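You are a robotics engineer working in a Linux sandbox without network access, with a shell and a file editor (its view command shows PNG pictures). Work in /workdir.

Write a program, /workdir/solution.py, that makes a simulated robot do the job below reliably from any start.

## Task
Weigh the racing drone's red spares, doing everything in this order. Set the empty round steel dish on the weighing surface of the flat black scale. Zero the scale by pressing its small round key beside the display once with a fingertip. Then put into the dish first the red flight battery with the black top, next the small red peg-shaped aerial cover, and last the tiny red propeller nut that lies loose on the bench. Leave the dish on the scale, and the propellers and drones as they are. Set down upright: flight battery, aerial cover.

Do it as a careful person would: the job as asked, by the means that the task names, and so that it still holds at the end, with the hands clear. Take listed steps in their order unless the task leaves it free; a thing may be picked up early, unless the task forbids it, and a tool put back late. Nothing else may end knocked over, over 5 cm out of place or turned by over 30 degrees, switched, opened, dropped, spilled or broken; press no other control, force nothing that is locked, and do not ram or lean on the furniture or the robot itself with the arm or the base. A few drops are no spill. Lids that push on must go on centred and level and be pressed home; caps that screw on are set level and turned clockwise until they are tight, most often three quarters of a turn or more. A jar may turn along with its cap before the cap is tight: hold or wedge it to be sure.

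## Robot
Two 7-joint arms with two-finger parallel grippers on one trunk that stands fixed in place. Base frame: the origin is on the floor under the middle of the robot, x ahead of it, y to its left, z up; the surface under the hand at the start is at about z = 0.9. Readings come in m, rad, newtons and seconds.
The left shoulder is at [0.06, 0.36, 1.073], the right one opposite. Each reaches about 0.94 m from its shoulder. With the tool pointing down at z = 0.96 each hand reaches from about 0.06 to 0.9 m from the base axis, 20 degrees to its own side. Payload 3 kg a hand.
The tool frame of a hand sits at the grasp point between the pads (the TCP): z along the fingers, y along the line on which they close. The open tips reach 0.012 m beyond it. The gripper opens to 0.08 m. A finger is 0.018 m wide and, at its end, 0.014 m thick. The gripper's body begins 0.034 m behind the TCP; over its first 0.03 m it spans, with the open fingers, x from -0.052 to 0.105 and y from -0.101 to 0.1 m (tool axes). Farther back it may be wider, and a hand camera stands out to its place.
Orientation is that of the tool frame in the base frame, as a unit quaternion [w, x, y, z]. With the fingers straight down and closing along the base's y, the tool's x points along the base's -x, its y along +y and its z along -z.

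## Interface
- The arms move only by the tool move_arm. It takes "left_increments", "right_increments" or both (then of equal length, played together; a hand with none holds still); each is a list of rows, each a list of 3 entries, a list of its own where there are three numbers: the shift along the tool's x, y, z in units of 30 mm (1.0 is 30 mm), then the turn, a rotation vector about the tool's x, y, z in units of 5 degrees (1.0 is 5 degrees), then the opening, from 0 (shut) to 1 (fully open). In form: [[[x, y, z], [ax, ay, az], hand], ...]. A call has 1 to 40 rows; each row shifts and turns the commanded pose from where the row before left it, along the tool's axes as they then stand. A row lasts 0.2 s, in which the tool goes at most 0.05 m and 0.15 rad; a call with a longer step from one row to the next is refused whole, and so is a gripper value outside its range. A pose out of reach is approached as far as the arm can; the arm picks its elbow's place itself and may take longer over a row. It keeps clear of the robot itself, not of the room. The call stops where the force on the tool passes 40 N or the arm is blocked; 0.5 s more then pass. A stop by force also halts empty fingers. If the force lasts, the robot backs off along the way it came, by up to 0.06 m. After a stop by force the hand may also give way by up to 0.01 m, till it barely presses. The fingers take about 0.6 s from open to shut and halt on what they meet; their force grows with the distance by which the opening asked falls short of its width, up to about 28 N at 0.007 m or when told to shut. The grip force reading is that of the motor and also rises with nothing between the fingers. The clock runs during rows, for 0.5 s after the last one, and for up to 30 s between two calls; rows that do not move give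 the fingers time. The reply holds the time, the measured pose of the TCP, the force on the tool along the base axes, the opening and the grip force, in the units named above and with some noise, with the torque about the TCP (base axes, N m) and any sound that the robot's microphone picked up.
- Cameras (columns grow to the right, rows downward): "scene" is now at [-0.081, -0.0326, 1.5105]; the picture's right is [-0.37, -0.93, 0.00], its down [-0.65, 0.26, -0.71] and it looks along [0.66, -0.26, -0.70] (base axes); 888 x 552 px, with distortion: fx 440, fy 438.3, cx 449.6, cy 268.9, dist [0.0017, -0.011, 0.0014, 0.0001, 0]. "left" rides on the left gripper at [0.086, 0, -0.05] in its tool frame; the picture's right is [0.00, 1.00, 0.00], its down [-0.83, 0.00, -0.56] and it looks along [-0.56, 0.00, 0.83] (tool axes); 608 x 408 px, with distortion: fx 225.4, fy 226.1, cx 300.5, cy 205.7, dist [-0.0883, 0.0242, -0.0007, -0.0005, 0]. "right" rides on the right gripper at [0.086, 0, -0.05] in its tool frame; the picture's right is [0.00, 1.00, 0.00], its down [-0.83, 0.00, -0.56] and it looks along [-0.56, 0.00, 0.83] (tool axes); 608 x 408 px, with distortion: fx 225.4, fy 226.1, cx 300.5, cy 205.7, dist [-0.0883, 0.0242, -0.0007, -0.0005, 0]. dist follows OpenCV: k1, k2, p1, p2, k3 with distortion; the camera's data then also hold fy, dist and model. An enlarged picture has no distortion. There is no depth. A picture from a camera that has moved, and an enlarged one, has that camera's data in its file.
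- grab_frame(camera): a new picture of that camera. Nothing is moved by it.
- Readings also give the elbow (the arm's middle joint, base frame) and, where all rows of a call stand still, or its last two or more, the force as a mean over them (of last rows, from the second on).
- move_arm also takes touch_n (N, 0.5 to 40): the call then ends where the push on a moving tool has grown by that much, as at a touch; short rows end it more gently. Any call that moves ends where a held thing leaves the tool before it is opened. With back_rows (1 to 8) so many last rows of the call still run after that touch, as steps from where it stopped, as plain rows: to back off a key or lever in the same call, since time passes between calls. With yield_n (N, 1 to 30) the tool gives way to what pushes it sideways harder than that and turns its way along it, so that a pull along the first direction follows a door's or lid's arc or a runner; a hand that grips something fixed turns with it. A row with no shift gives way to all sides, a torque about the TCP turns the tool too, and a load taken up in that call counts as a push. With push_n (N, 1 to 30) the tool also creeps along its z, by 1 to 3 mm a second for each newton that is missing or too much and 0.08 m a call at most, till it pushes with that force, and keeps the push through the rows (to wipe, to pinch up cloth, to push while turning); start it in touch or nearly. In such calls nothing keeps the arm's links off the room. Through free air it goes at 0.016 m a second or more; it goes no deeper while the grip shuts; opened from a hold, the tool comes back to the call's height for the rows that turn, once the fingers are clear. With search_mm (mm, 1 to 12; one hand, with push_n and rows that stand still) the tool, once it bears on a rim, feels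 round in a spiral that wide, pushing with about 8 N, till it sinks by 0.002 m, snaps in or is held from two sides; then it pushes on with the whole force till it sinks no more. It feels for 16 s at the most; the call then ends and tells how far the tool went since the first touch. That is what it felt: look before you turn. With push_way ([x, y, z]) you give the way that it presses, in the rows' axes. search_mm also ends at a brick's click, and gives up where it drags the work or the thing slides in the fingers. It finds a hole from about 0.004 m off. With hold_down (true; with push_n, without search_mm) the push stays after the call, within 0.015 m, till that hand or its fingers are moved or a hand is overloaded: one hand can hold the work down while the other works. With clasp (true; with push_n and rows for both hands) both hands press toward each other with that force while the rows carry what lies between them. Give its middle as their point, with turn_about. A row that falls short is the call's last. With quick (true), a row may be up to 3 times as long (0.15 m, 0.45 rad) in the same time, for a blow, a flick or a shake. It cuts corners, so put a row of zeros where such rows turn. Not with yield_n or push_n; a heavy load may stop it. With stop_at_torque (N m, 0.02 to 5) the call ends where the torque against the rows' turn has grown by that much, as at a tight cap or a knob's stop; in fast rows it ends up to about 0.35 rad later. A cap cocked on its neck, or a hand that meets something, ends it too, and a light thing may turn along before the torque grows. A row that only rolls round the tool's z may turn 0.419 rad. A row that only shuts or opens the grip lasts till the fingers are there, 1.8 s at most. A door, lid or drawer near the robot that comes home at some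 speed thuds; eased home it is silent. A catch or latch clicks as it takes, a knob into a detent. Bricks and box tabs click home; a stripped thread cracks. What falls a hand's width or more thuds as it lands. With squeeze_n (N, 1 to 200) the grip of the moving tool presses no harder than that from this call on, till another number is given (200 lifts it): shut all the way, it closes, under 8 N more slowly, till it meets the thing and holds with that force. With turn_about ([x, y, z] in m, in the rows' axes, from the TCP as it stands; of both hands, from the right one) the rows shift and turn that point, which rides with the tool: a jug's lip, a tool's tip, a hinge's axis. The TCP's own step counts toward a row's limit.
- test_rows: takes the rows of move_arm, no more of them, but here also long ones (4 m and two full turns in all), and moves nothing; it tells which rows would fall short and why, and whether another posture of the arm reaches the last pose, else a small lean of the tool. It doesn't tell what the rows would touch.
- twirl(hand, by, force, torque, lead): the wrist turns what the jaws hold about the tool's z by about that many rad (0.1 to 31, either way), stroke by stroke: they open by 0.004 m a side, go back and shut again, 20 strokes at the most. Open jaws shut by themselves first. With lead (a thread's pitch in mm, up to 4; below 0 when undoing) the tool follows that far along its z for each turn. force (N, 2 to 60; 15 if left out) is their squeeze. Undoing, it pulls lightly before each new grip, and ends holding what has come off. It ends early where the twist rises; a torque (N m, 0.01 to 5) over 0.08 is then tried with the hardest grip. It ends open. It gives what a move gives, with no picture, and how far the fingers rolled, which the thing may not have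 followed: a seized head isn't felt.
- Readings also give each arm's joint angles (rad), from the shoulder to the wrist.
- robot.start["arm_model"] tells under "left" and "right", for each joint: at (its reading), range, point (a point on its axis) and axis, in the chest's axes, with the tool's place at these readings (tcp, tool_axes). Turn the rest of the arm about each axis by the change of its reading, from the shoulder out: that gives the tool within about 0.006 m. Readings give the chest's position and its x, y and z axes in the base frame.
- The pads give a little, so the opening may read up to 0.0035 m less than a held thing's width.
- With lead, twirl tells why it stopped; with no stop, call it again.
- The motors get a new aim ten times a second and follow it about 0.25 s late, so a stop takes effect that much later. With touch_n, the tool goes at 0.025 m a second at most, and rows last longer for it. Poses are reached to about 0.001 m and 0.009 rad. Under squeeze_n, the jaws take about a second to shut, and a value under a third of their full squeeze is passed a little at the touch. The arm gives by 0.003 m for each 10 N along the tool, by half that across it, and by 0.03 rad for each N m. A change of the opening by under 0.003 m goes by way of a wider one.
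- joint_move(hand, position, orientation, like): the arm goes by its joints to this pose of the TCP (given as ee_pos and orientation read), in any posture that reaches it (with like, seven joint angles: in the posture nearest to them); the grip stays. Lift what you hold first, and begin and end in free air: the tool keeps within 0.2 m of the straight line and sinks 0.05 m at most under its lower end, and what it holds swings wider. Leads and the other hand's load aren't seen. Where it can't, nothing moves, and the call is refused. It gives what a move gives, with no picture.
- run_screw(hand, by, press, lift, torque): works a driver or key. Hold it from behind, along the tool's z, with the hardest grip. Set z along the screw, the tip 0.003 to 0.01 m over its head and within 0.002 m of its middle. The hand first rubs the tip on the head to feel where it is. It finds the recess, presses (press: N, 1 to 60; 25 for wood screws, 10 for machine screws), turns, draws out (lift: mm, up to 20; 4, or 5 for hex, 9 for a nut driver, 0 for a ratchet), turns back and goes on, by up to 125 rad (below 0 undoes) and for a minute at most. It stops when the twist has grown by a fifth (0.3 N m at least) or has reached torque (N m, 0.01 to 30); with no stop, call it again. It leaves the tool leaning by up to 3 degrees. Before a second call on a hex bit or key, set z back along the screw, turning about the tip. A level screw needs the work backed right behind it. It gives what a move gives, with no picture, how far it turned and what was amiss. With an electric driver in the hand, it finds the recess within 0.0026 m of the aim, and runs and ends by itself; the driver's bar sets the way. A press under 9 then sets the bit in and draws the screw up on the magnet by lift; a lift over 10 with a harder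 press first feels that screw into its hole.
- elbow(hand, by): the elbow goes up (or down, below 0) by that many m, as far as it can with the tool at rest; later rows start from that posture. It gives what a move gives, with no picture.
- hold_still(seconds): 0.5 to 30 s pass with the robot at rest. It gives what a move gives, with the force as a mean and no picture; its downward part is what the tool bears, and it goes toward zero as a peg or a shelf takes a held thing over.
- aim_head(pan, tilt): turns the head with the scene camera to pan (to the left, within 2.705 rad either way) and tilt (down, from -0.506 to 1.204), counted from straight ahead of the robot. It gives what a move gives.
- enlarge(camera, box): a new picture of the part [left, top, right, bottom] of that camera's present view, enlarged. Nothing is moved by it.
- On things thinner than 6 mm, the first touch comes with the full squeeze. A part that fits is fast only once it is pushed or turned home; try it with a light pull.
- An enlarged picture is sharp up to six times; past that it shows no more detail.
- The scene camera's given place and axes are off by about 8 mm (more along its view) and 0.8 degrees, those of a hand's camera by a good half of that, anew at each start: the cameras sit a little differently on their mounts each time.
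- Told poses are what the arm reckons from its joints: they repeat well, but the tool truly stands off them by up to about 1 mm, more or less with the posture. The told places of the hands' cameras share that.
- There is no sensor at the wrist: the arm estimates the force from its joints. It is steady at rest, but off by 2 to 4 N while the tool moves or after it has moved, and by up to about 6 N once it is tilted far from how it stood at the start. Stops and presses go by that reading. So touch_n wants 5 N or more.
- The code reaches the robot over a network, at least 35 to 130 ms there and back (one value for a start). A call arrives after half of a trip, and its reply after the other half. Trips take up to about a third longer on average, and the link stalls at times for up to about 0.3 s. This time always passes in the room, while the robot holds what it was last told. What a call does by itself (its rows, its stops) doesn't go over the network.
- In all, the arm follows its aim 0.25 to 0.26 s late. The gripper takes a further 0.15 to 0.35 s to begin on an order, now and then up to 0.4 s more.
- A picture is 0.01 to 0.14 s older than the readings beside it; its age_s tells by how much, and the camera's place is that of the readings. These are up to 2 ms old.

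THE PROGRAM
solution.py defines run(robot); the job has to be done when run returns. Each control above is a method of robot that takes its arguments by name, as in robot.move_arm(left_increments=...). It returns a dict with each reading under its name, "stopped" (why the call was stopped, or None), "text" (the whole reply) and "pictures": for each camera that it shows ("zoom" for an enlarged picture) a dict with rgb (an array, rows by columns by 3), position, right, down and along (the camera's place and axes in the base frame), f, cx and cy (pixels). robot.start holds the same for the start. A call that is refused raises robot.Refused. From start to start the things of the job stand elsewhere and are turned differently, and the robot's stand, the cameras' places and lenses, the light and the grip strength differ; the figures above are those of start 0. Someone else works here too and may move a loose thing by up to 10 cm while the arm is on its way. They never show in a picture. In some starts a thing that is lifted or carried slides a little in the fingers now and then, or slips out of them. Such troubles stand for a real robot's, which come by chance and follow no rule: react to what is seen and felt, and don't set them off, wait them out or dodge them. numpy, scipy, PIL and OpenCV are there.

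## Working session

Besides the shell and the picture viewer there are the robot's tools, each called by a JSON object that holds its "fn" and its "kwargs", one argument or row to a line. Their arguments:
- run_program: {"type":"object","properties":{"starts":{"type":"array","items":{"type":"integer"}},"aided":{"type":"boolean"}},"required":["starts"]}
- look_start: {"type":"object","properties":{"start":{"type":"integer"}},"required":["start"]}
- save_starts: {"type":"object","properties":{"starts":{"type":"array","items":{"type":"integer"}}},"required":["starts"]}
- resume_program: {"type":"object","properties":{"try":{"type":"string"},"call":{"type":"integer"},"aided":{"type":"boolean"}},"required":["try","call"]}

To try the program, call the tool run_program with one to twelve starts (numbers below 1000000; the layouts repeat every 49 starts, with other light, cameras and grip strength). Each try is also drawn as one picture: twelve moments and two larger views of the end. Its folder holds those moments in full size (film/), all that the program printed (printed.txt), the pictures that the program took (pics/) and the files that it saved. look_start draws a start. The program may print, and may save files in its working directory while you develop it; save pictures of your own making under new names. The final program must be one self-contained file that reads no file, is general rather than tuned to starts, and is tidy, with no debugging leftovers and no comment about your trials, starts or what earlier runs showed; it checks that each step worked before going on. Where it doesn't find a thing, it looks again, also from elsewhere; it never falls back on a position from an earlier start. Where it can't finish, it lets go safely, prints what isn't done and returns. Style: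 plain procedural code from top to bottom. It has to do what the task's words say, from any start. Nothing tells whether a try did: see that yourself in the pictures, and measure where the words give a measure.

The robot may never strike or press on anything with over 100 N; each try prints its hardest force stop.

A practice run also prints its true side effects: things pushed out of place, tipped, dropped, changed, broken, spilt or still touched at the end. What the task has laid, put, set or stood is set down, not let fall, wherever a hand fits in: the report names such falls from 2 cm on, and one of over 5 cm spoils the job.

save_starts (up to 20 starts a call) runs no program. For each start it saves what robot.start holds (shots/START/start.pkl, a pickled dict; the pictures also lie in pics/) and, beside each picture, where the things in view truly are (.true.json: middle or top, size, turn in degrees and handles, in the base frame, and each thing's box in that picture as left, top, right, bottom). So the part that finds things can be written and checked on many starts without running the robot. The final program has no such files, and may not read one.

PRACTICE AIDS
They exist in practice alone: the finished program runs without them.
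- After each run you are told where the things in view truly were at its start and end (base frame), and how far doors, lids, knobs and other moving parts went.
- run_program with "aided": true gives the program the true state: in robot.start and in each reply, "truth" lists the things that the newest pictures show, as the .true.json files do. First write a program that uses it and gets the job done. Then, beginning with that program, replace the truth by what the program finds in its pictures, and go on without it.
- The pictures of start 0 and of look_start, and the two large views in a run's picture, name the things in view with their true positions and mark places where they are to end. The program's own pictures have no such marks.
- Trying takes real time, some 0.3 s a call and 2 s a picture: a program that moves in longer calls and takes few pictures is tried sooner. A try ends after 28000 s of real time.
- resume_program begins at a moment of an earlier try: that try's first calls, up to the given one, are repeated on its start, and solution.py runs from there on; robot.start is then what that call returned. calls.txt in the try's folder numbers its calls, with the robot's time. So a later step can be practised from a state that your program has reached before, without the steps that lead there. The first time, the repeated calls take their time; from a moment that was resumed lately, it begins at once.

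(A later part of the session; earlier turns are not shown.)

```bash
cd /workdir && ls && ls dev runs && cat solution.py && cat dev/lib1.py && cat dev/calib.py && cat dev/cam.py
```

```text
dev
pics
runs
shots
solution.py
start0
tmp
dev:
calib.py
cam.py
carve.py
carve2.py
kin.py
lib0.py
lib1.py
map.py
mont.py
post.py
summ.py

runs:
004_start12
005_start12
006_start12
007_start12
008_start12
009_start4
010_start12
010_start14
010_start35
011_start10
011_start17
011_start25
011_start3
011_start5
011_start6
import numpy as np, cv2
from scipy.spatial.transform import Rotation as Rot
np.set_printoptions(precision=4,suppress=True,linewidth=200)
S={'g':{'left':1,'right':1}}
DOWN=np.diag([-1.,1,-1])
def pose(h):
    r=S['r']; q=r[h+'_orientation']
    return np.array(r[h+'_ee_pos']),Rot.from_quat([q[1],q[2],q[3],q[0]]).as_matrix()
def ori(a): return Rot.from_euler('ZXY',[a[0],a[2],-a[1]],degrees=True).as_matrix()@DOWN
def angles(h):
    y,b,t=Rot.from_matrix(pose(h)[1]@DOWN).as_euler('ZXY',degrees=True);m=70 if h=='right' else -70
    return np.array([(y-m+180)%360-180+m,-t,b])
def show(tag,h):
    r=S['r'];print(tag,h,pose(h)[0],np.round(angles(h),1),r['stopped'],'F',r[h+'_wrist_force'],'gap',r[h+'_finger_gap'],r[h+'_gripper_force'],'q',r[h+'_joint angles'],'t',r['time'],[l for l in r['text'].split('\n') if not l.startswith(('left','right','time','chest','head'))])
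def go(h,p,a=None,g=None,step=.03,**kw):
    p0,R=pose(h);a0=angles(h);p=np.array(p,float);a=a0 if a is None else np.array(a,float)
    if g is not None:S['g'][h]=g/.08
    n=int(max(1,np.ceil(np.linalg.norm(p-p0)/step),np.ceil(abs(a-a0).sum()/7)));rows=[]
    for i in range(n):
        R1=ori(a0+(a-a0)*(i+1)/n)
        rows.append([(R.T@(p-p0)/n/.03).tolist(),(Rot.from_matrix(R.T@R1).as_rotvec(degrees=True)/5).tolist(),S['g'][h]]);R=R1
    for i in range(0,n,40):
        S['r']=S['robot'].move_arm(**{h+'_increments':rows[i:i+40]},**kw)
        if S['r']['stopped']:break
    show('go e=%s'%np.round((pose(h)[0]-p)*1000,1),h)
def grip(h,g,**kw):
    S['g'][h]=g/.08
    S['r']=S['robot'].move_arm(**{h+'_increments':[[[0,0,0],[0,0,0],g/.08]]*2},**kw);show('grip',h)
def truth(*names,cam='scene'):
    r=S['robot'].grab_frame(camera=cam);T={}
    for t in r['truth']:
        n=t['name']
        if n=='propeller nut' and t['centre'][2]>.92 and (t['centre'][2]>.96 or t['centre'][0]>.6): continue
        T.setdefault(n,t)
    for n in names: print('   TRUE',n,{k:v for k,v in T.get(n,{}).items() if k in('centre','yaw','tilt','foot_top_z','now')})
    return T
def zoom(P,k=4):
    c=S['robot'].grab_frame(camera='scene')['pictures']['scene'];d=P-c['position'];u=c['cx']+c['f']*(d@c['right'])/(d@c['along']);v=c['cy']+c['f']*(d@c['down'])/(d@c['along'])
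    S['robot'].enlarge(camera='scene',box=[int(u-444/k),int(v-276/k),int(u+444/k),int(v+276/k)])
DH=[(0,0,0),(0,0,-np.pi/2),(0,.316,np.pi/2),(.0825,0,np.pi/2),(-.0825,.384,-np.pi/2),(0,0,np.pi/2),(.088,0,np.pi/2)]
LIM=np.array([[-2.86,2.86],[-1.727,1.727],[-2.86,2.86],[.105,3.03],[-2.86,2.86],[-.575,3.12],[-3.64,2.07]])
def fk(h,q):
    q=np.array(q,float);q[3]*=-1;q[5]=np.pi-q[5];q[6]+=np.pi/4
    T=np.eye(4);T[:3,3]=[.06,-.36,1.073];out=[]
    if h=='left':T=np.diag([1,-1,1,1])@T
    for (a,d,al),t in zip(DH,q):
        ca,sa,c,s=np.cos(al),np.sin(al),np.cos(t),np.sin(t)
        T=T@np.array([[c,-s,0,a],[s*ca,c*ca,-sa,-sa*d],[s*sa,c*sa,ca,ca*d],[0,0,0,1]]);out.append(T)
    E=np.eye(4);E[:3,:3]=Rot.from_euler('z',135,degrees=True).as_matrix();E[2,3]=.207
    T=T@E
    if h=='left':T=T@np.diag([1,-1,1,1])
    return out+[T]
def line(a,b,r,n): return [(*p,r) for p in np.linspace(a,b,n)]
import pickle
def show(*a):pass
def run(robot):
    S['r']=robot.start;S['robot']=robot;Z=np.array([0,0,1.]);D=[];T={}
    def shot(tag,cam,box=None):
        if cam!='scene':S['r']=robot.hold_still(seconds=.5)
        r=robot.enlarge(camera=cam,box=box) if box else robot.grab_frame(camera=cam)
        for t in r['truth']:
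            n=t['name']
            if n=='propeller nut' and t['centre'][2]>.92: continue
            if n in T and 'centre' in t and 'large' not in n and 'medium' not in n and np.linalg.norm(np.subtract(t['centre'],T[n]['centre']))>.005: print('MOVED',tag,n,T[n]['centre'],t['centre'],t.get('yaw'))
            T[n]=t
        D.append((tag,cam,dict(list(r['pictures'].values())[0]),dict(T)))
    S['r']=robot.aim_head(pan=-.1,tilt=.75)
    for h,s in(('left',1),('right',-1)):
        go(h,np.r_[pose(h)[0][:2],1.28],step=.045);go(h,[.42,.45*s,1.36],(0,0,0),step=.045)
    shot('head','scene');shot('headzoom','scene',[244,152,644,400])
    for h,s,P in(('left',-1,[(.33,.3),(.37,.2),(.47,.25),(.5,.13),(.6,.17),(.66,.08),(.75,.1)]),('right',1,[(.42,-.28),(.47,-.2),(.57,-.24),(.6,-.13),(.68,-.14),(.72,-.05),(.78,-.1)])):
        for i,p in enumerate(P):
            go(h,[*p,1.23 if h=='left' else 1.18],(s*(-30+36*i),(-30,-12)[i%2],0),step=.045);shot('survey',h)
        if h=='left':go(h,[.42,.45,1.36],(0,0,0),step=.045)
    C=lambda n:np.array(T[n].get('centre',T[n].get('top')))
    h='right'
    for n,a,dz,g,off in(('aerial cover',(200,-35,0),.065,.04,(-.03,-.01,0)),('flight battery',(T['flight battery']['yaw']%90+90,0,0),.075,.07,(0,0,0)),('kitchen scale tare button',(150,0,0),.16,0,(0,-.04,0)),('propeller nut',(60,0,0),.04,.03,(0,0,0)),('steel parts dish',(0,0,-15),.055,.03,(0,.075,0))):
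        if n=='aerial cover' and C(n)[0]>.9:off=(-.09,-.04,0)
        go(h,C(n)+off+.2*Z-([.06,.03,0] if n=='aerial cover' else 0),a,g,step=.045);shot(n+' high',h)
        go(h,C(n)+off+(dz+.06)*Z,a);shot(n+' mid',h);shot(n+' midzoom',h,[152,60,456,264])
        go(h,C(n)+off+dz*Z,a);shot(n+' low',h)
        go(h,pose(h)[0]+[-.03,-.01,.1],a)
    pickle.dump(D,open('data.pkl','wb'))
import numpy as np, cv2
from scipy.spatial.transform import Rotation as Rot
np.set_printoptions(precision=4,suppress=True,linewidth=200)
S={'g':{'left':1,'right':1}}
DOWN=np.diag([-1.,1,-1])
def pose(h):
    r=S['r']; q=r[h+'_orientation']
    return np.array(r[h+'_ee_pos']),Rot.from_quat([q[1],q[2],q[3],q[0]]).as_matrix()
def ori(a): return Rot.from_euler('ZXY',[a[0],a[2],-a[1]],degrees=True).as_matrix()@DOWN
def angles(h):
    y,b,t=Rot.from_matrix(pose(h)[1]@DOWN).as_euler('ZXY',degrees=True);m=70 if h=='right' else -70
    return np.array([(y-m+180)%360-180+m,-t,b])
def show(tag,h):
    r=S['r'];print(tag,h,pose(h)[0],np.round(angles(h),1),r['stopped'],'F',r[h+'_wrist_force'],'gap',r[h+'_finger_gap'],r[h+'_gripper_force'],'q',r[h+'_joint angles'],'t',r['time'],[l for l in r['text'].split('\n') if not l.startswith(('left','right','time','chest','head'))])
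def go(h,p,a=None,g=None,step=.03,**kw):
    p0,R=pose(h);a0=angles(h);p=np.array(p,float);a=a0 if a is None else np.array(a,float)
    if g is not None:S['g'][h]=g/.08
    n=int(max(1,np.ceil(np.linalg.norm(p-p0)/step),np.ceil(abs(a-a0).sum()/7)));rows=[]
    for i in range(n):
        R1=ori(a0+(a-a0)*(i+1)/n)
        rows.append([(R.T@(p-p0)/n/.03).tolist(),(Rot.from_matrix(R.T@R1).as_rotvec(degrees=True)/5).tolist(),S['g'][h]]);R=R1
    for i in range(0,n,40):
        S['r']=S['robot'].move_arm(**{h+'_increments':rows[i:i+40]},**kw)
        if S['r']['stopped']:break
    show('go e=%s'%np.round((pose(h)[0]-p)*1000,1),h)
def grip(h,g,**kw):
    S['g'][h]=g/.08
    S['r']=S['robot'].move_arm(**{h+'_increments':[[[0,0,0],[0,0,0],g/.08]]*2},**kw);show('grip',h)
def truth(*names,cam='scene'):
    r=S['robot'].grab_frame(camera=cam);T={}
    for t in r['truth']:
        n=t['name']
        if n=='propeller nut' and t['centre'][2]>.92 and (t['centre'][2]>.96 or t['centre'][0]>.6): continue
        T.setdefault(n,t)
    for n in names: print('   TRUE',n,{k:v for k,v in T.get(n,{}).items() if k in('centre','yaw','tilt','foot_top_z','now')})
    return T
def zoom(P,k=4):
    c=S['robot'].grab_frame(camera='scene')['pictures']['scene'];d=P-c['position'];u=c['cx']+c['f']*(d@c['right'])/(d@c['along']);v=c['cy']+c['f']*(d@c['down'])/(d@c['along'])
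    S['robot'].enlarge(camera='scene',box=[int(u-444/k),int(v-276/k),int(u+444/k),int(v+276/k)])
DH=[(0,0,0),(0,0,-np.pi/2),(0,.316,np.pi/2),(.0825,0,np.pi/2),(-.0825,.384,-np.pi/2),(0,0,np.pi/2),(.088,0,np.pi/2)]
LIM=np.array([[-2.86,2.86],[-1.727,1.727],[-2.86,2.86],[.105,3.03],[-2.86,2.86],[-.575,3.12],[-3.64,2.07]])
def fk(h,q):
    q=np.array(q,float);q[3]*=-1;q[5]=np.pi-q[5];q[6]+=np.pi/4
    T=np.eye(4);T[:3,3]=[.06,-.36,1.073];out=[]
    if h=='left':T=np.diag([1,-1,1,1])@T
    for (a,d,al),t in zip(DH,q):
        ca,sa,c,s=np.cos(al),np.sin(al),np.cos(t),np.sin(t)
        T=T@np.array([[c,-s,0,a],[s*ca,c*ca,-sa,-sa*d],[s*sa,c*sa,ca,ca*d],[0,0,0,1]]);out.append(T)
    E=np.eye(4);E[:3,:3]=Rot.from_euler('z',135,degrees=True).as_matrix();E[2,3]=.207
    T=T@E
    if h=='left':T=T@np.diag([1,-1,1,1])
    return out+[T]
def line(a,b,r,n): return [(*p,r) for p in np.linspace(a,b,n)]
import sys;sys.path.insert(0,'dev')
from cam import *
import glob,time,itertools
from scipy.spatial.transform import Rotation as Rot
from scipy.optimize import least_squares
def feats(c,hand=True):
    g=cv2.cvtColor(c['rgb'],cv2.COLOR_RGB2GRAY)
    g=(255*(g/255.)**.7).astype(np.uint8)
    k,d=cv2.SIFT_create(contrastThreshold=.02,enable_precise_upscale=True).detectAndCompute(g,None)
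    uv=np.array([p.pt for p in k]);sz=np.array([p.size for p in k])
    n=cv2.undistortPoints(uv.reshape(-1,1,2),K(c),np.array(c.get('dist',np.zeros(5)),float)).reshape(-1,2)
    d=np.sqrt(d/d.sum(1,keepdims=True))
    ok=sz<14
    return np.c_[n,np.ones(len(n))][ok],d[ok]
def axes(c): return np.stack([c['right'],c['down'],c['along']],1)
def fix(c,x):
    A=axes(c);c=dict(c);c['position']=c['position']+A@x[:3];A=A@Rot.from_rotvec(x[3:]).as_matrix()
    c['right'],c['down'],c['along']=A.T;return c
def calib(cs):
    F=[feats(c) for c in cs];M=[]
    for i,j in itertools.combinations(range(len(cs)),2):
        m=cv2.BFMatcher().knnMatch(F[i][1],F[j][1],k=2)
        m=np.array([(a.queryIdx,a.trainIdx) for a,b in m if a.distance<.75*b.distance])
        if len(m)<5: continue
        a,b=F[i][0][m[:,0]],F[j][0][m[:,1]]
        ok=np.linalg.norm(a-b,axis=1)>.02
        a=a/np.linalg.norm(a,axis=1,keepdims=True);b=b/np.linalg.norm(b,axis=1,keepdims=True)
        M.append([i,j,a[ok],b[ok]])
    def res(x,full=False):
        C=[fix(c,x) for c in cs];out=[]
        for i,j,a,b in M:
            da,db=a@axes(C[i]).T,b@axes(C[j]).T;t=C[j]['position']-C[i]['position']
            n=np.cross(da,db);e=(n@t)/np.sqrt((np.cross(t,da)**2).sum(1)+(np.cross(t,db)**2).sum(1))
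            if full:
                s=(np.cross(t,db)*n).sum(1)/(n*n).sum(1);out.append((e*225,C[i]['position']+da*s[:,None],s))
            else: out.append(e*225)
        return out if full else np.concatenate(out+[x[:3]/.005*.3,x[3:]/.008*.3])
    x=np.zeros(6)
    for th in (8,1.5,.8):
        for m,(e,P,s) in zip(M,res(x,True)):
            ok=(abs(e)<th)&(s>.1)&(s<3);m[2]=m[2][ok];m[3]=m[3][ok]
        r=least_squares(res,x,loss='soft_l1',f_scale=.3,x_scale=.005);x=r.x
    sd=np.sqrt(np.diag(np.linalg.inv(r.jac.T@r.jac)))*r.fun.std()
    print('n',len(r.fun),'rms %.2f'%r.fun.std(),'x',x*1000,'sd',sd*1000)
    return x,np.vstack([P for e,P,s in res(x,True)])
if __name__=='__main__':
    for h in('left','right'):
        cs=[load(f) for f in sorted(glob.glob(f'runs/005_start12/pics/*{h}.png'))]
        t=time.time();calib(cs[:5]);print(time.time()-t);calib(cs[1:5]);calib(cs[5:])
        x,P=calib(cs);np.savez(f'tmp/cal12_{h}',x=x,P=P)
import json,cv2,numpy as np
np.set_printoptions(precision=4,suppress=True,linewidth=200)
def load(f):
    f=f.replace('.png','')
    c=json.load(open(f+'.json'))
    for k in ('position','right','down','along','dist'):
        if k in c: c[k]=np.array(c[k],float)
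    c['rgb']=cv2.imread(f+'.png')[...,::-1].copy()
    return c
def K(c): return np.array([[c['f'],0,c['cx']],[0,c.get('fy',c['f']),c['cy']],[0,0,1]])
def project(c,P):
    d=np.atleast_2d(P)-c['position']
    X=np.stack([d@c['right'],d@c['down'],d@c['along']],1)
    return cv2.projectPoints(X,np.zeros(3),np.zeros(3),K(c),np.array(c.get('dist',np.zeros(5)),float))[0].reshape(-1,2)
def rays(c,uv):
    n=cv2.undistortPoints(np.array(uv,float).reshape(-1,1,2),K(c),np.array(c.get('dist',np.zeros(5)),float)).reshape(-1,2)
    return n[:,:1]*c['right']+n[:,1:]*c['down']+c['along']
def onz(c,uv,z):
    d=rays(c,uv); return c['position']+d*((z-c['position'][2])/d[:,2:])
```

```bash
cd /workdir && cat dev/kin.py && cat dev/post.py && cat runs/010_start12/solution.py | tail -120 && cat dev/mont.py && cat dev/summ.py
```

```text
import numpy as np
from scipy.spatial import cKDTree
from scipy.optimize import minimize
from scipy.spatial.transform import Rotation as Rot
np.set_printoptions(precision=3,suppress=True,linewidth=200)
DH=[(0,0,0),(0,0,-np.pi/2),(0,.316,np.pi/2),(.0825,0,np.pi/2),(-.0825,.384,-np.pi/2),(0,0,np.pi/2),(.088,0,np.pi/2)]
LIM=np.array([[-2.86,2.86],[-1.727,1.727],[-2.86,2.86],[.105,3.03],[-2.86,2.86],[-.575,3.12],[-3.64,2.07]])
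def fk(h,q):
    q=np.array(q,float);q[3]*=-1;q[5]=np.pi-q[5];q[6]+=np.pi/4
    T=np.eye(4);T[:3,3]=[.06,-.36,1.073];out=[]
    if h=='left':T=np.diag([1,-1,1,1])@T
    for (a,d,al),t in zip(DH,q):
        ca,sa,c,s=np.cos(al),np.sin(al),np.cos(t),np.sin(t)
        T=T@np.array([[c,-s,0,a],[s*ca,c*ca,-sa,-sa*d],[s*sa,c*sa,ca,ca*d],[0,0,0,1]]);out.append(T)
    E=np.eye(4);E[:3,:3]=Rot.from_euler('z',135,degrees=True).as_matrix();E[2,3]=.207
    T=T@E
    if h=='left':T=T@np.diag([1,-1,1,1])
    return out+[T]
def line(a,b,r,n): return [(*p,r) for p in np.linspace(a,b,n)]
SP={1:line((0,-.08,0),(0,-.19,0),.062,4),
2:line((0,0,-.1),(0,0,-.06),.06,2)+line((.0825,.02,0),(.0825,.06,0),.058,2)+[(.04,.03,-.035,.06)],
3:line((0,0,.02),(0,0,.06),.058,2)+line((-.0825,.06,0),(-.0825,.1,0),.058,2)+[(-.04,.035,.03,.06)],
4:line((0,0,-.25),(0,0,-.2),.057,3)+line((0,.025,-.16),(0,.06,-.1),.048,3)+line((0,.08,-.07),(0,.08,0),.048,3)+[(0,.04,0,.052)],
5:[(0,0,-.005,.052),(.045,0,0,.05)]+line((.088,.035,0),(.088,-.02,0),.047,3),
6:[(0,0,.07,.047),(.035,.035,.08,.028),(.05,.05,.083,.022)],
7:line((0,-.085,-.052),(0,.085,-.052),.021,12)+line((0,-.08,-.075),(0,.08,-.075),.022,8)+line((0,-.078,-.095),(0,.078,-.095),.023,8)+[(.093,0,-.066,.022)]+line((.03,0,-.095),(.08,0,-.075),.008,5)+[(-.047,y,z,.006) for y in(-.012,.012) for z in(-.053,-.08)]}
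def spheres(h,q,gap=.036):
    Ts=fk(h,q);P=[];L=[]
    for k,s in SP.items():
        if k==7: s=s+[(x,g*(gap/2+y),z,r) for g in(-1,1) for x in(-.003,.003) for y,z,r in((.007,-.005,.007),(.008,.006,.008),(.013,.016*-1,.009),(.019,-.028,.009)) if z<=0]+[(x,g*(gap/2+.007),.005,.007) for g in(-1,1) for x in(-.003,.003)]
        s=np.array(s);P.append(np.c_[s[:,:3]@Ts[k][:3,:3].T+Ts[k][:3,3],s[:,3]]);L+=[k+1]*len(s)
    return np.vstack(P),np.array(L),Ts
def seg(a,b,r): return line(a,b,r,int(np.linalg.norm(np.subtract(a,b))/max(r*.6,.004))+2)
ENV={'mRR':seg((.09,.142,1.04),(.09,.142,1.05),.023)+[(.09,.142,1.07,.006)]+seg((.09,.142,1.04),(.085,.24,1.04),.014),
'mFR':seg((-.082,.223,1.04),(-.082,.223,1.05),.023)+[(-.082,.223,1.07,.006)]+seg((-.082,.223,1.04),(-.02,.27,1.04),.014),
'plug':seg((.115,.205,1.135),(.115,.26,1.08),.012)+seg((.115,.235,1.13),(.115,.235,1.03),.012),
'body':sum([seg((.12,.21,z),(-.0,.275,z),.02) for z in(.95,.98,1.01,1.04)],[])+seg((.09,.26,1.1),(.03,.29,1.1),.025)+seg((.1,.29,1.14),(.03,.3,1.13),.022)+seg((-.02,.28,1.13),(-.05,.3,1.1),.02)+seg((-.09,.28,1.),(-.09,.38,1.),.03),
'leg':seg((.15,.147,.91),(.13,.19,.93),.015)+seg((-.06,.27,.91),(-.04,.28,1.),.015),
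'dr2':seg((.323,.242,1.04),(.323,.242,1.05),.023)+seg((.323,.242,1.04),(.36,.33,1.04),.015),
'raceFL':[(.356,-.04,.917,.017),(.356,-.04,.934,.005)],
'raceRL':[(.519,-.08,.917,.017),(.519,-.08,.934,.005)],
'raceFR':[(.305,-.219,.917,.017),(.305,-.219,.934,.005)],
'raceB':seg((.35,-.155,.935),(.47,-.155,.935),.024)+seg((.42,-.14,.945),(.47,-.14,.945),.01),
'raceP':seg((.40,-.127,.93),(.412,-.122,.967),.006),
'blackbat':seg((.565,-.11,.915),(.565,-.01,.915),.019),
'survey':seg((.166,-.385,.975),(.166,-.385,.985),.018)+seg((-.043,-.403,.975),(-.043,-.403,.985),.018)+seg((.166,-.385,.986),(.158,-.305,.986),.008)+seg((-.043,-.403,.986),(-.04,-.32,.986),.008)+seg((.03,-.5,1.04),(.12,-.5,1.04),.06)+seg((.1,-.39,.95),(.05,-.39,.95),.015)}
def env(pan,loaded=False):
    E=dict(ENV);E['scale']=[(x,y,.908,.01) for x in np.arange(-.07,.11,.02) for y in np.arange(-.065,.07,.0216)]
    if loaded:
        E['dish']=[(.073*np.cos(a),.073*np.sin(a),.955,.005) for a in np.arange(0,6.28,.2)];E['battery']=seg((*loaded,.95),(*loaded,.992),.027)
    P=np.vstack([np.array(v) for v in E.values()]);P[:,:2]+=pan
    return P,[k for k,v in E.items() for _ in v]
def clear(h,q,E):
    S,L,Ts=spheres(h,q)
    D=np.linalg.norm(S[:,None,:3]-E[None,:,:3],axis=2)-S[:,None,3]-E[None,:,3]
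    return np.c_[D,S[:,2]-S[:,3]-.9],L,Ts
def report(h,q,E,N,n=5):
    D,L,Ts=clear(h,q,E);N=np.array(N+['bench']);o=[]
    for l in set(L):
        for nm in set(N): o.append((D[L==l][:,N==nm].min(),l,nm))
    return ' '.join('L%d-%s:%d'%(l,nm,d*1000) for d,l,nm in sorted(o)[:n])
def describe(h,q):
    Ts=fk(h,q);T=Ts[-1];z=T[:3,2];s,e,w=Ts[0][:3,3],Ts[3][:3,3],Ts[4][:3,3]
    u=(w-s)/np.linalg.norm(w-s);v=(e-s)-u*((e-s)@u);l=np.cross([0,0,1],u);l/=np.linalg.norm(l);up=np.cross(u,l)
    return 'pitch %.0f yaw %.0f bank %.0f camup %d swivel(left+) %.0f elbow %s wrist %s'%(np.degrees(np.arcsin(-z[2])),np.degrees(np.arctan2(z[1],z[0])),np.degrees(np.arcsin(T[2,1])),T[2,0]>0,np.degrees(np.arctan2(v@l,v@up)),e,w)
if __name__=='__main__':
  rng=np.random.default_rng(0)
  for pan in [(.432,.06),(.432,.11),(.432,.01),(.382,.06),(.382,.01),(.332,.06)]:
   for h in('left','right'):
    for ahead in(.004,.008):
     for loaded in(False,(0,-.03)):
      E,N=env(pan,loaded);g=np.array([pan[0]+.495,pan[1]-.036,.92])
      if np.linalg.norm(g-fk(h,np.zeros(7))[0][:3,3])-ahead>.944: continue
      best=None
      for it in range(4):
        q0=np.array([.35,1.3,rng.uniform(0,1.2),.7,rng.uniform(-1.2,0),.6,-3.1,0])
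        def eq(x):
            T=fk(h,x[:7])[-1];return np.r_[T[:3,3]+ahead*T[:3,2]-g,T[2,1]*.2]
        r=minimize(lambda x:-x[7],q0,method='SLSQP',bounds=list(LIM+[[0,0],[0,0],[0,0],[.4,0],[0,0],[0,0],[0,0]])+[(-.1,.1)],constraints=[dict(type='eq',fun=eq),dict(type='ineq',fun=lambda x:(lambda D:D.min(1)-x[7]*np.r_[np.ones(len(D)-16),np.ones(16)*.1])(clear(h,x[:7],E)[0]))],options=dict(maxiter=60))
        if abs(eq(r.x)).max()<1e-3 and(best is None or r.x[7]>best[7]):best=r.x
      if best is None: print(pan,h,ahead,'none');continue
      print(pan,h,ahead,'loaded' if loaded else 'empty',best[:7],describe(h,best[:7]),'\n      ',report(h,best[:7],E,N),flush=True)
def unit(v): return v/np.maximum(np.linalg.norm(v,axis=-1,keepdims=True),1e-9)
def dot(a,b): return (a*b).sum(-1,keepdims=True)
def posture(h,p,R,swivel):
    m=np.array([1,-1,1.]) if h=='left' else np.ones(3)
    p=p*m;z=R[...,2]*m;y=R[...,1]*m*m[1];Sh=np.array([.06,-.36,1.073]);sw=np.radians(swivel)[...,None]
    a,b=np.hypot(.316,.0825),np.hypot(.384,.0825);O=p-.207*z;side=unit(np.cross(O-Sh,z));fwd=np.cross(z,side);phi=0*sw
    for k in range(14):
        x6=np.cos(phi)*fwd+np.sin(phi)*side;W=O-.088*x6;d=np.linalg.norm(W-Sh,axis=-1,keepdims=True);u=(W-Sh)/d
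        l=unit(np.cross([0,0,1.],u));e=np.cos(sw)*np.cross(u,l)+np.sin(sw)*l
        A=np.arccos(np.clip((a*a+d*d-b*b)/(2*a*d),-1,1));B=np.arccos(np.clip((b*b+d*d-a*a)/(2*b*d),-1,1))+np.arctan(.0825/.384)
        a5=np.cos(B)*u-np.sin(B)*e;miss=dot(a5,np.cross(x6,z));phi=phi+np.sign(miss)*.7/2**k
    E=Sh+a*(np.cos(A)*u+np.sin(A)*e);A=A+np.arctan(.0825/.316);a3=np.cos(A)*u+np.sin(A)*e
    a2=unit(np.cross([0,0,1.],a3));a4=np.cross(e,u);a6=unit(np.cross(a5,z))
    ang=lambda s,t,n:np.arctan2(dot(np.cross(s,t),n),dot(s,t))
    q=np.concatenate([np.arctan2(a3[...,1:2],a3[...,:1]),np.arccos(a3[...,2:]),ang(a2,a4,a3),A+B,ang(a4,a6,a5),ang(a5,z,a6),(ang(a6,y,z)+3.927)%(2*np.pi)-3.927],-1)
    return q,(abs(miss[...,0])<1e-3)&(dot(a5,x6)[...,0]>.15)&(d[...,0]<a+b-.0005)&((q>LIM[:,0]+.05)&(q<LIM[:,1]-.05)).all(-1)
import numpy as np, cv2
from scipy.spatial.transform import Rotation as Rot
np.set_printoptions(precision=4,suppress=True,linewidth=200)
S={'g':{'left':1,'right':1}}
DOWN=np.diag([-1.,1,-1])
def pose(h):
    r=S['r']; q=r[h+'_orientation']
    return np.array(r[h+'_ee_pos']),Rot.from_quat([q[1],q[2],q[3],q[0]]).as_matrix()
def ori(a): return Rot.from_euler('ZXY',[a[0],a[2],-a[1]],degrees=True).as_matrix()@DOWN
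def angles(h):
    y,b,t=Rot.from_matrix(pose(h)[1]@DOWN).as_euler('ZXY',degrees=True);m=70 if h=='right' else -70
    return np.array([(y-m+180)%360-180+m,-t,b])
def show(tag,h):
    r=S['r'];print(tag,h,pose(h)[0],np.round(angles(h),1),r['stopped'],'F',r[h+'_wrist_force'],'gap',r[h+'_finger_gap'],r[h+'_gripper_force'],'q',r[h+'_joint angles'],'t',r['time'],[l for l in r['text'].split('\n') if not l.startswith(('left','right','time','chest','head'))])
def go(h,p,a=None,g=None,step=.03,**kw):
    p0,R=pose(h);a0=angles(h);p=np.array(p,float);a=a0 if a is None else np.array(a,float)
    if g is not None:S['g'][h]=g/.08
    n=int(max(1,np.ceil(np.linalg.norm(p-p0)/step),np.ceil(abs(a-a0).sum()/7)));rows=[]
    for i in range(n):
        R1=ori(a0+(a-a0)*(i+1)/n)
        rows.append([(R.T@(p-p0)/n/.03).tolist(),(Rot.from_matrix(R.T@R1).as_rotvec(degrees=True)/5).tolist(),S['g'][h]]);R=R1
    for i in range(0,n,40):
        S['r']=S['robot'].move_arm(**{h+'_increments':rows[i:i+40]},**kw)
        if S['r']['stopped']:break
    show('go e=%s'%np.round((pose(h)[0]-p)*1000,1),h)
def grip(h,g,**kw):
    S['g'][h]=g/.08
    S['r']=S['robot'].move_arm(**{h+'_increments':[[[0,0,0],[0,0,0],g/.08]]*2},**kw);show('grip',h)
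def truth(*names,cam='scene'):
    r=S['robot'].grab_frame(camera=cam);T={}
    for t in r['truth']:
        n=t['name']
        if n=='propeller nut' and t['centre'][2]>.92 and (t['centre'][2]>.96 or t['centre'][0]>.6): continue
        T.setdefault(n,t)
    for n in names: print('   TRUE',n,{k:v for k,v in T.get(n,{}).items() if k in('centre','yaw','tilt','foot_top_z','now')})
    return T
def zoom(P,k=4):
    c=S['robot'].grab_frame(camera='scene')['pictures']['scene'];d=P-c['position'];u=c['cx']+c['f']*(d@c['right'])/(d@c['along']);v=c['cy']+c['f']*(d@c['down'])/(d@c['along'])
    S['robot'].enlarge(camera='scene',box=[int(u-444/k),int(v-276/k),int(u+444/k),int(v+276/k)])
DH=[(0,0,0),(0,0,-np.pi/2),(0,.316,np.pi/2),(.0825,0,np.pi/2),(-.0825,.384,-np.pi/2),(0,0,np.pi/2),(.088,0,np.pi/2)]
LIM=np.array([[-2.86,2.86],[-1.727,1.727],[-2.86,2.86],[.105,3.03],[-2.86,2.86],[-.575,3.12],[-3.64,2.07]])
def fk(h,q):
    q=np.array(q,float);q[3]*=-1;q[5]=np.pi-q[5];q[6]+=np.pi/4
    T=np.eye(4);T[:3,3]=[.06,-.36,1.073];out=[]
    if h=='left':T=np.diag([1,-1,1,1])@T
    for (a,d,al),t in zip(DH,q):
        ca,sa,c,s=np.cos(al),np.sin(al),np.cos(t),np.sin(t)
        T=T@np.array([[c,-s,0,a],[s*ca,c*ca,-sa,-sa*d],[s*sa,c*sa,ca,ca*d],[0,0,0,1]]);out.append(T)
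    E=np.eye(4);E[:3,:3]=Rot.from_euler('z',135,degrees=True).as_matrix();E[2,3]=.207
    T=T@E
    if h=='left':T=T@np.diag([1,-1,1,1])
    return out+[T]
def line(a,b,r,n): return [(*p,r) for p in np.linspace(a,b,n)]
def unit(v): return v/np.maximum(np.linalg.norm(v,axis=-1,keepdims=True),1e-9)
def dot(a,b): return (a*b).sum(-1,keepdims=True)
def posture(h,p,R,swivel):
    m=np.array([1,-1,1.]) if h=='left' else np.ones(3)
    p=p*m;z=R[...,2]*m;y=R[...,1]*m*m[1];Sh=np.array([.06,-.36,1.073]);sw=np.radians(swivel)[...,None]
    a,b=np.hypot(.316,.0825),np.hypot(.384,.0825);O=p-.207*z;side=unit(np.cross(O-Sh,z));fwd=np.cross(z,side);phi=0*sw
    for k in range(14):
        x6=np.cos(phi)*fwd+np.sin(phi)*side;W=O-.088*x6;d=np.linalg.norm(W-Sh,axis=-1,keepdims=True);u=(W-Sh)/d
        l=unit(np.cross([0,0,1.],u));e=np.cos(sw)*np.cross(u,l)+np.sin(sw)*l
        A=np.arccos(np.clip((a*a+d*d-b*b)/(2*a*d),-1,1));B=np.arccos(np.clip((b*b+d*d-a*a)/(2*b*d),-1,1))+np.arctan(.0825/.384)
        a5=np.cos(B)*u-np.sin(B)*e;miss=dot(a5,np.cross(x6,z));phi=phi+np.sign(miss)*.7/2**k
    E=Sh+a*(np.cos(A)*u+np.sin(A)*e);A=A+np.arctan(.0825/.316);a3=np.cos(A)*u+np.sin(A)*e
    a2=unit(np.cross([0,0,1.],a3));a4=np.cross(e,u);a6=unit(np.cross(a5,z))
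    ang=lambda s,t,n:np.arctan2(dot(np.cross(s,t),n),dot(s,t))
    q=np.concatenate([np.arctan2(a3[...,1:2],a3[...,:1]),np.arccos(a3[...,2:]),ang(a2,a4,a3),A+B,ang(a4,a6,a5),ang(a5,z,a6),(ang(a6,y,z)+3.927)%(2*np.pi)-3.927],-1)
    return q,(abs(miss[...,0])<1e-3)&(dot(a5,x6)[...,0]>.15)&(d[...,0]<a+b-.0005)&((q>LIM[:,0]+.05)&(q<LIM[:,1]-.05)).all(-1)
def jm(h,q,quiet=False):
    robot=S['robot'];T=fk(h,q)[-1];x=Rot.from_matrix(T[:3,:3]).as_quat();like=q-S.get('bias',0)
    try:
        r=robot.joint_move(hand=h,position=T[:3,3].tolist(),orientation=[x[3],x[0],x[1],x[2]],like=[float(v) for v in like])
    except robot.Refused as e:
        print('refused',e);return
    S['r']=r;p,R=pose(h);S['bias']=np.array(r[h+'_joint angles'])-like
    if not quiet:print('jm z %.3f'%T[2,3],'dq',np.round(np.array(r[h+'_joint angles'])-q,2),'err',np.round((p-T[:3,3])*1000,1),r['stopped'],r[h+'_wrist_force'],r[h+'_torque'],r['time'])
def run(robot):
    S['r']=robot.start;S['robot']=robot;Z=np.array([0,0,1.])
    S['r']=robot.aim_head(pan=0,tilt=.75)
    go('left',[.5,.3,1.35],(0,0,0),.036);go('right',[.5,-.4,1.3],(0,0,0),.036)
    T=truth();pan=np.array(T['kitchen scale pan']['top']);A='aerial cover'
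    h,hd,pit,bank,sw,short={6:('left',-15,39,-8,80,.007),11:('left',-8,54,-6,60,.004),1:('right',29,43,-6,10,.004)}[round(pan[1]*100)]
    p=np.r_[pan[:2]+[.495,-.036],.925]-short*np.array([np.cos(np.radians(hd)),np.sin(np.radians(hd)),0]);R=ori((hd+180,pit-90,-bank))
    sh=np.array([.06,.36 if h=='left' else -.36,1.073]);ax=unit(np.cross(p-sh,Z))
    def up(dz):
        M=Rot.from_rotvec(ax*dz/.92).as_matrix();q,ok=posture(h,sh+M@(p-sh),M@R,np.array(sw));assert ok;return q
    q=up(.25);q0=np.array(S['r'][h+'_joint angles'])
    for t in np.linspace(.125,1,8): jm(h,q0+(q-q0)*t,True)
    for dz in(.17,.12,.08,.05,.035,.02,.01,0): jm(h,up(dz))
    T=truth(A,'racing drone',cam=h);truth('research drone')
    grip(h,0);truth(A,'racing drone',cam=h)
    for dz in(.02,.08,.17,.25): jm(h,up(dz))
    truth(A,'racing drone',cam=h);truth('research drone')
import sys,cv2,numpy as np
out=sys.argv[1];cols=int(sys.argv[2]);w=int(sys.argv[3]);fs=sys.argv[4:]
ims=[]
for f in fs:
    im=cv2.imread(f); h=int(w*im.shape[0]/im.shape[1]); im=cv2.resize(im,(w,h),interpolation=cv2.INTER_AREA if w<im.shape[1] else cv2.INTER_CUBIC)
    cv2.putText(im,f[-34:],(3,14),0,0.45,(0,255,255),1); ims.append(im)
H=max(i.shape[0] for i in ims)
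ims=[np.pad(i,((0,H-i.shape[0]),(0,0),(0,0))) for i in ims]
while len(ims)%cols: ims.append(ims[0]*0)
cv2.imwrite(out,np.vstack([np.hstack(ims[i:i+cols]) for i in range(0,len(ims),cols)]))
import json,glob,pickle,os,sys,numpy as np
def truth(s):
    T={}
    for c in ['scene','left','right']:
        for t in json.load(open(f'shots/{s}/pics/000_{c}.true.json'))['things']:
            n=t['name']
            if n=='propeller nut' and t['centre'][2]>.92: continue
            T.setdefault(n,t)
    return T
if __name__=='__main__':
  for s in sorted(int(x) for x in os.listdir('shots')):
    if not os.path.exists(f'shots/{s}/start.pkl'): continue
    d=pickle.load(open(f'shots/{s}/start.pkl','rb'))
    T=truth(s)
    P=lambda n: np.array(T[n].get('centre',T[n].get('top'))) if n in T else np.full(3,np.nan)
    o=P('kitchen scale pan')
    f=lambda v:'(%.3f %.3f)'%tuple(v[:2])
    c=P('aerial cover')
    print(s,'pan',o,T.get('kitchen scale pan',{}).get('yaw'),'dish',f(P('steel parts dish')-o),'bat',f(P('flight battery')-o),'cov',f(c-o),'nut',f(P('propeller nut')-o),'reach %.3f %.3f'%(np.linalg.norm(c-[.06,.36,1.073]),np.linalg.norm(c-[.06,-.36,1.073])), 'z %.2f %.2f'%(d['left_ee_pos'][2],d['right_ee_pos'][2]))
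```

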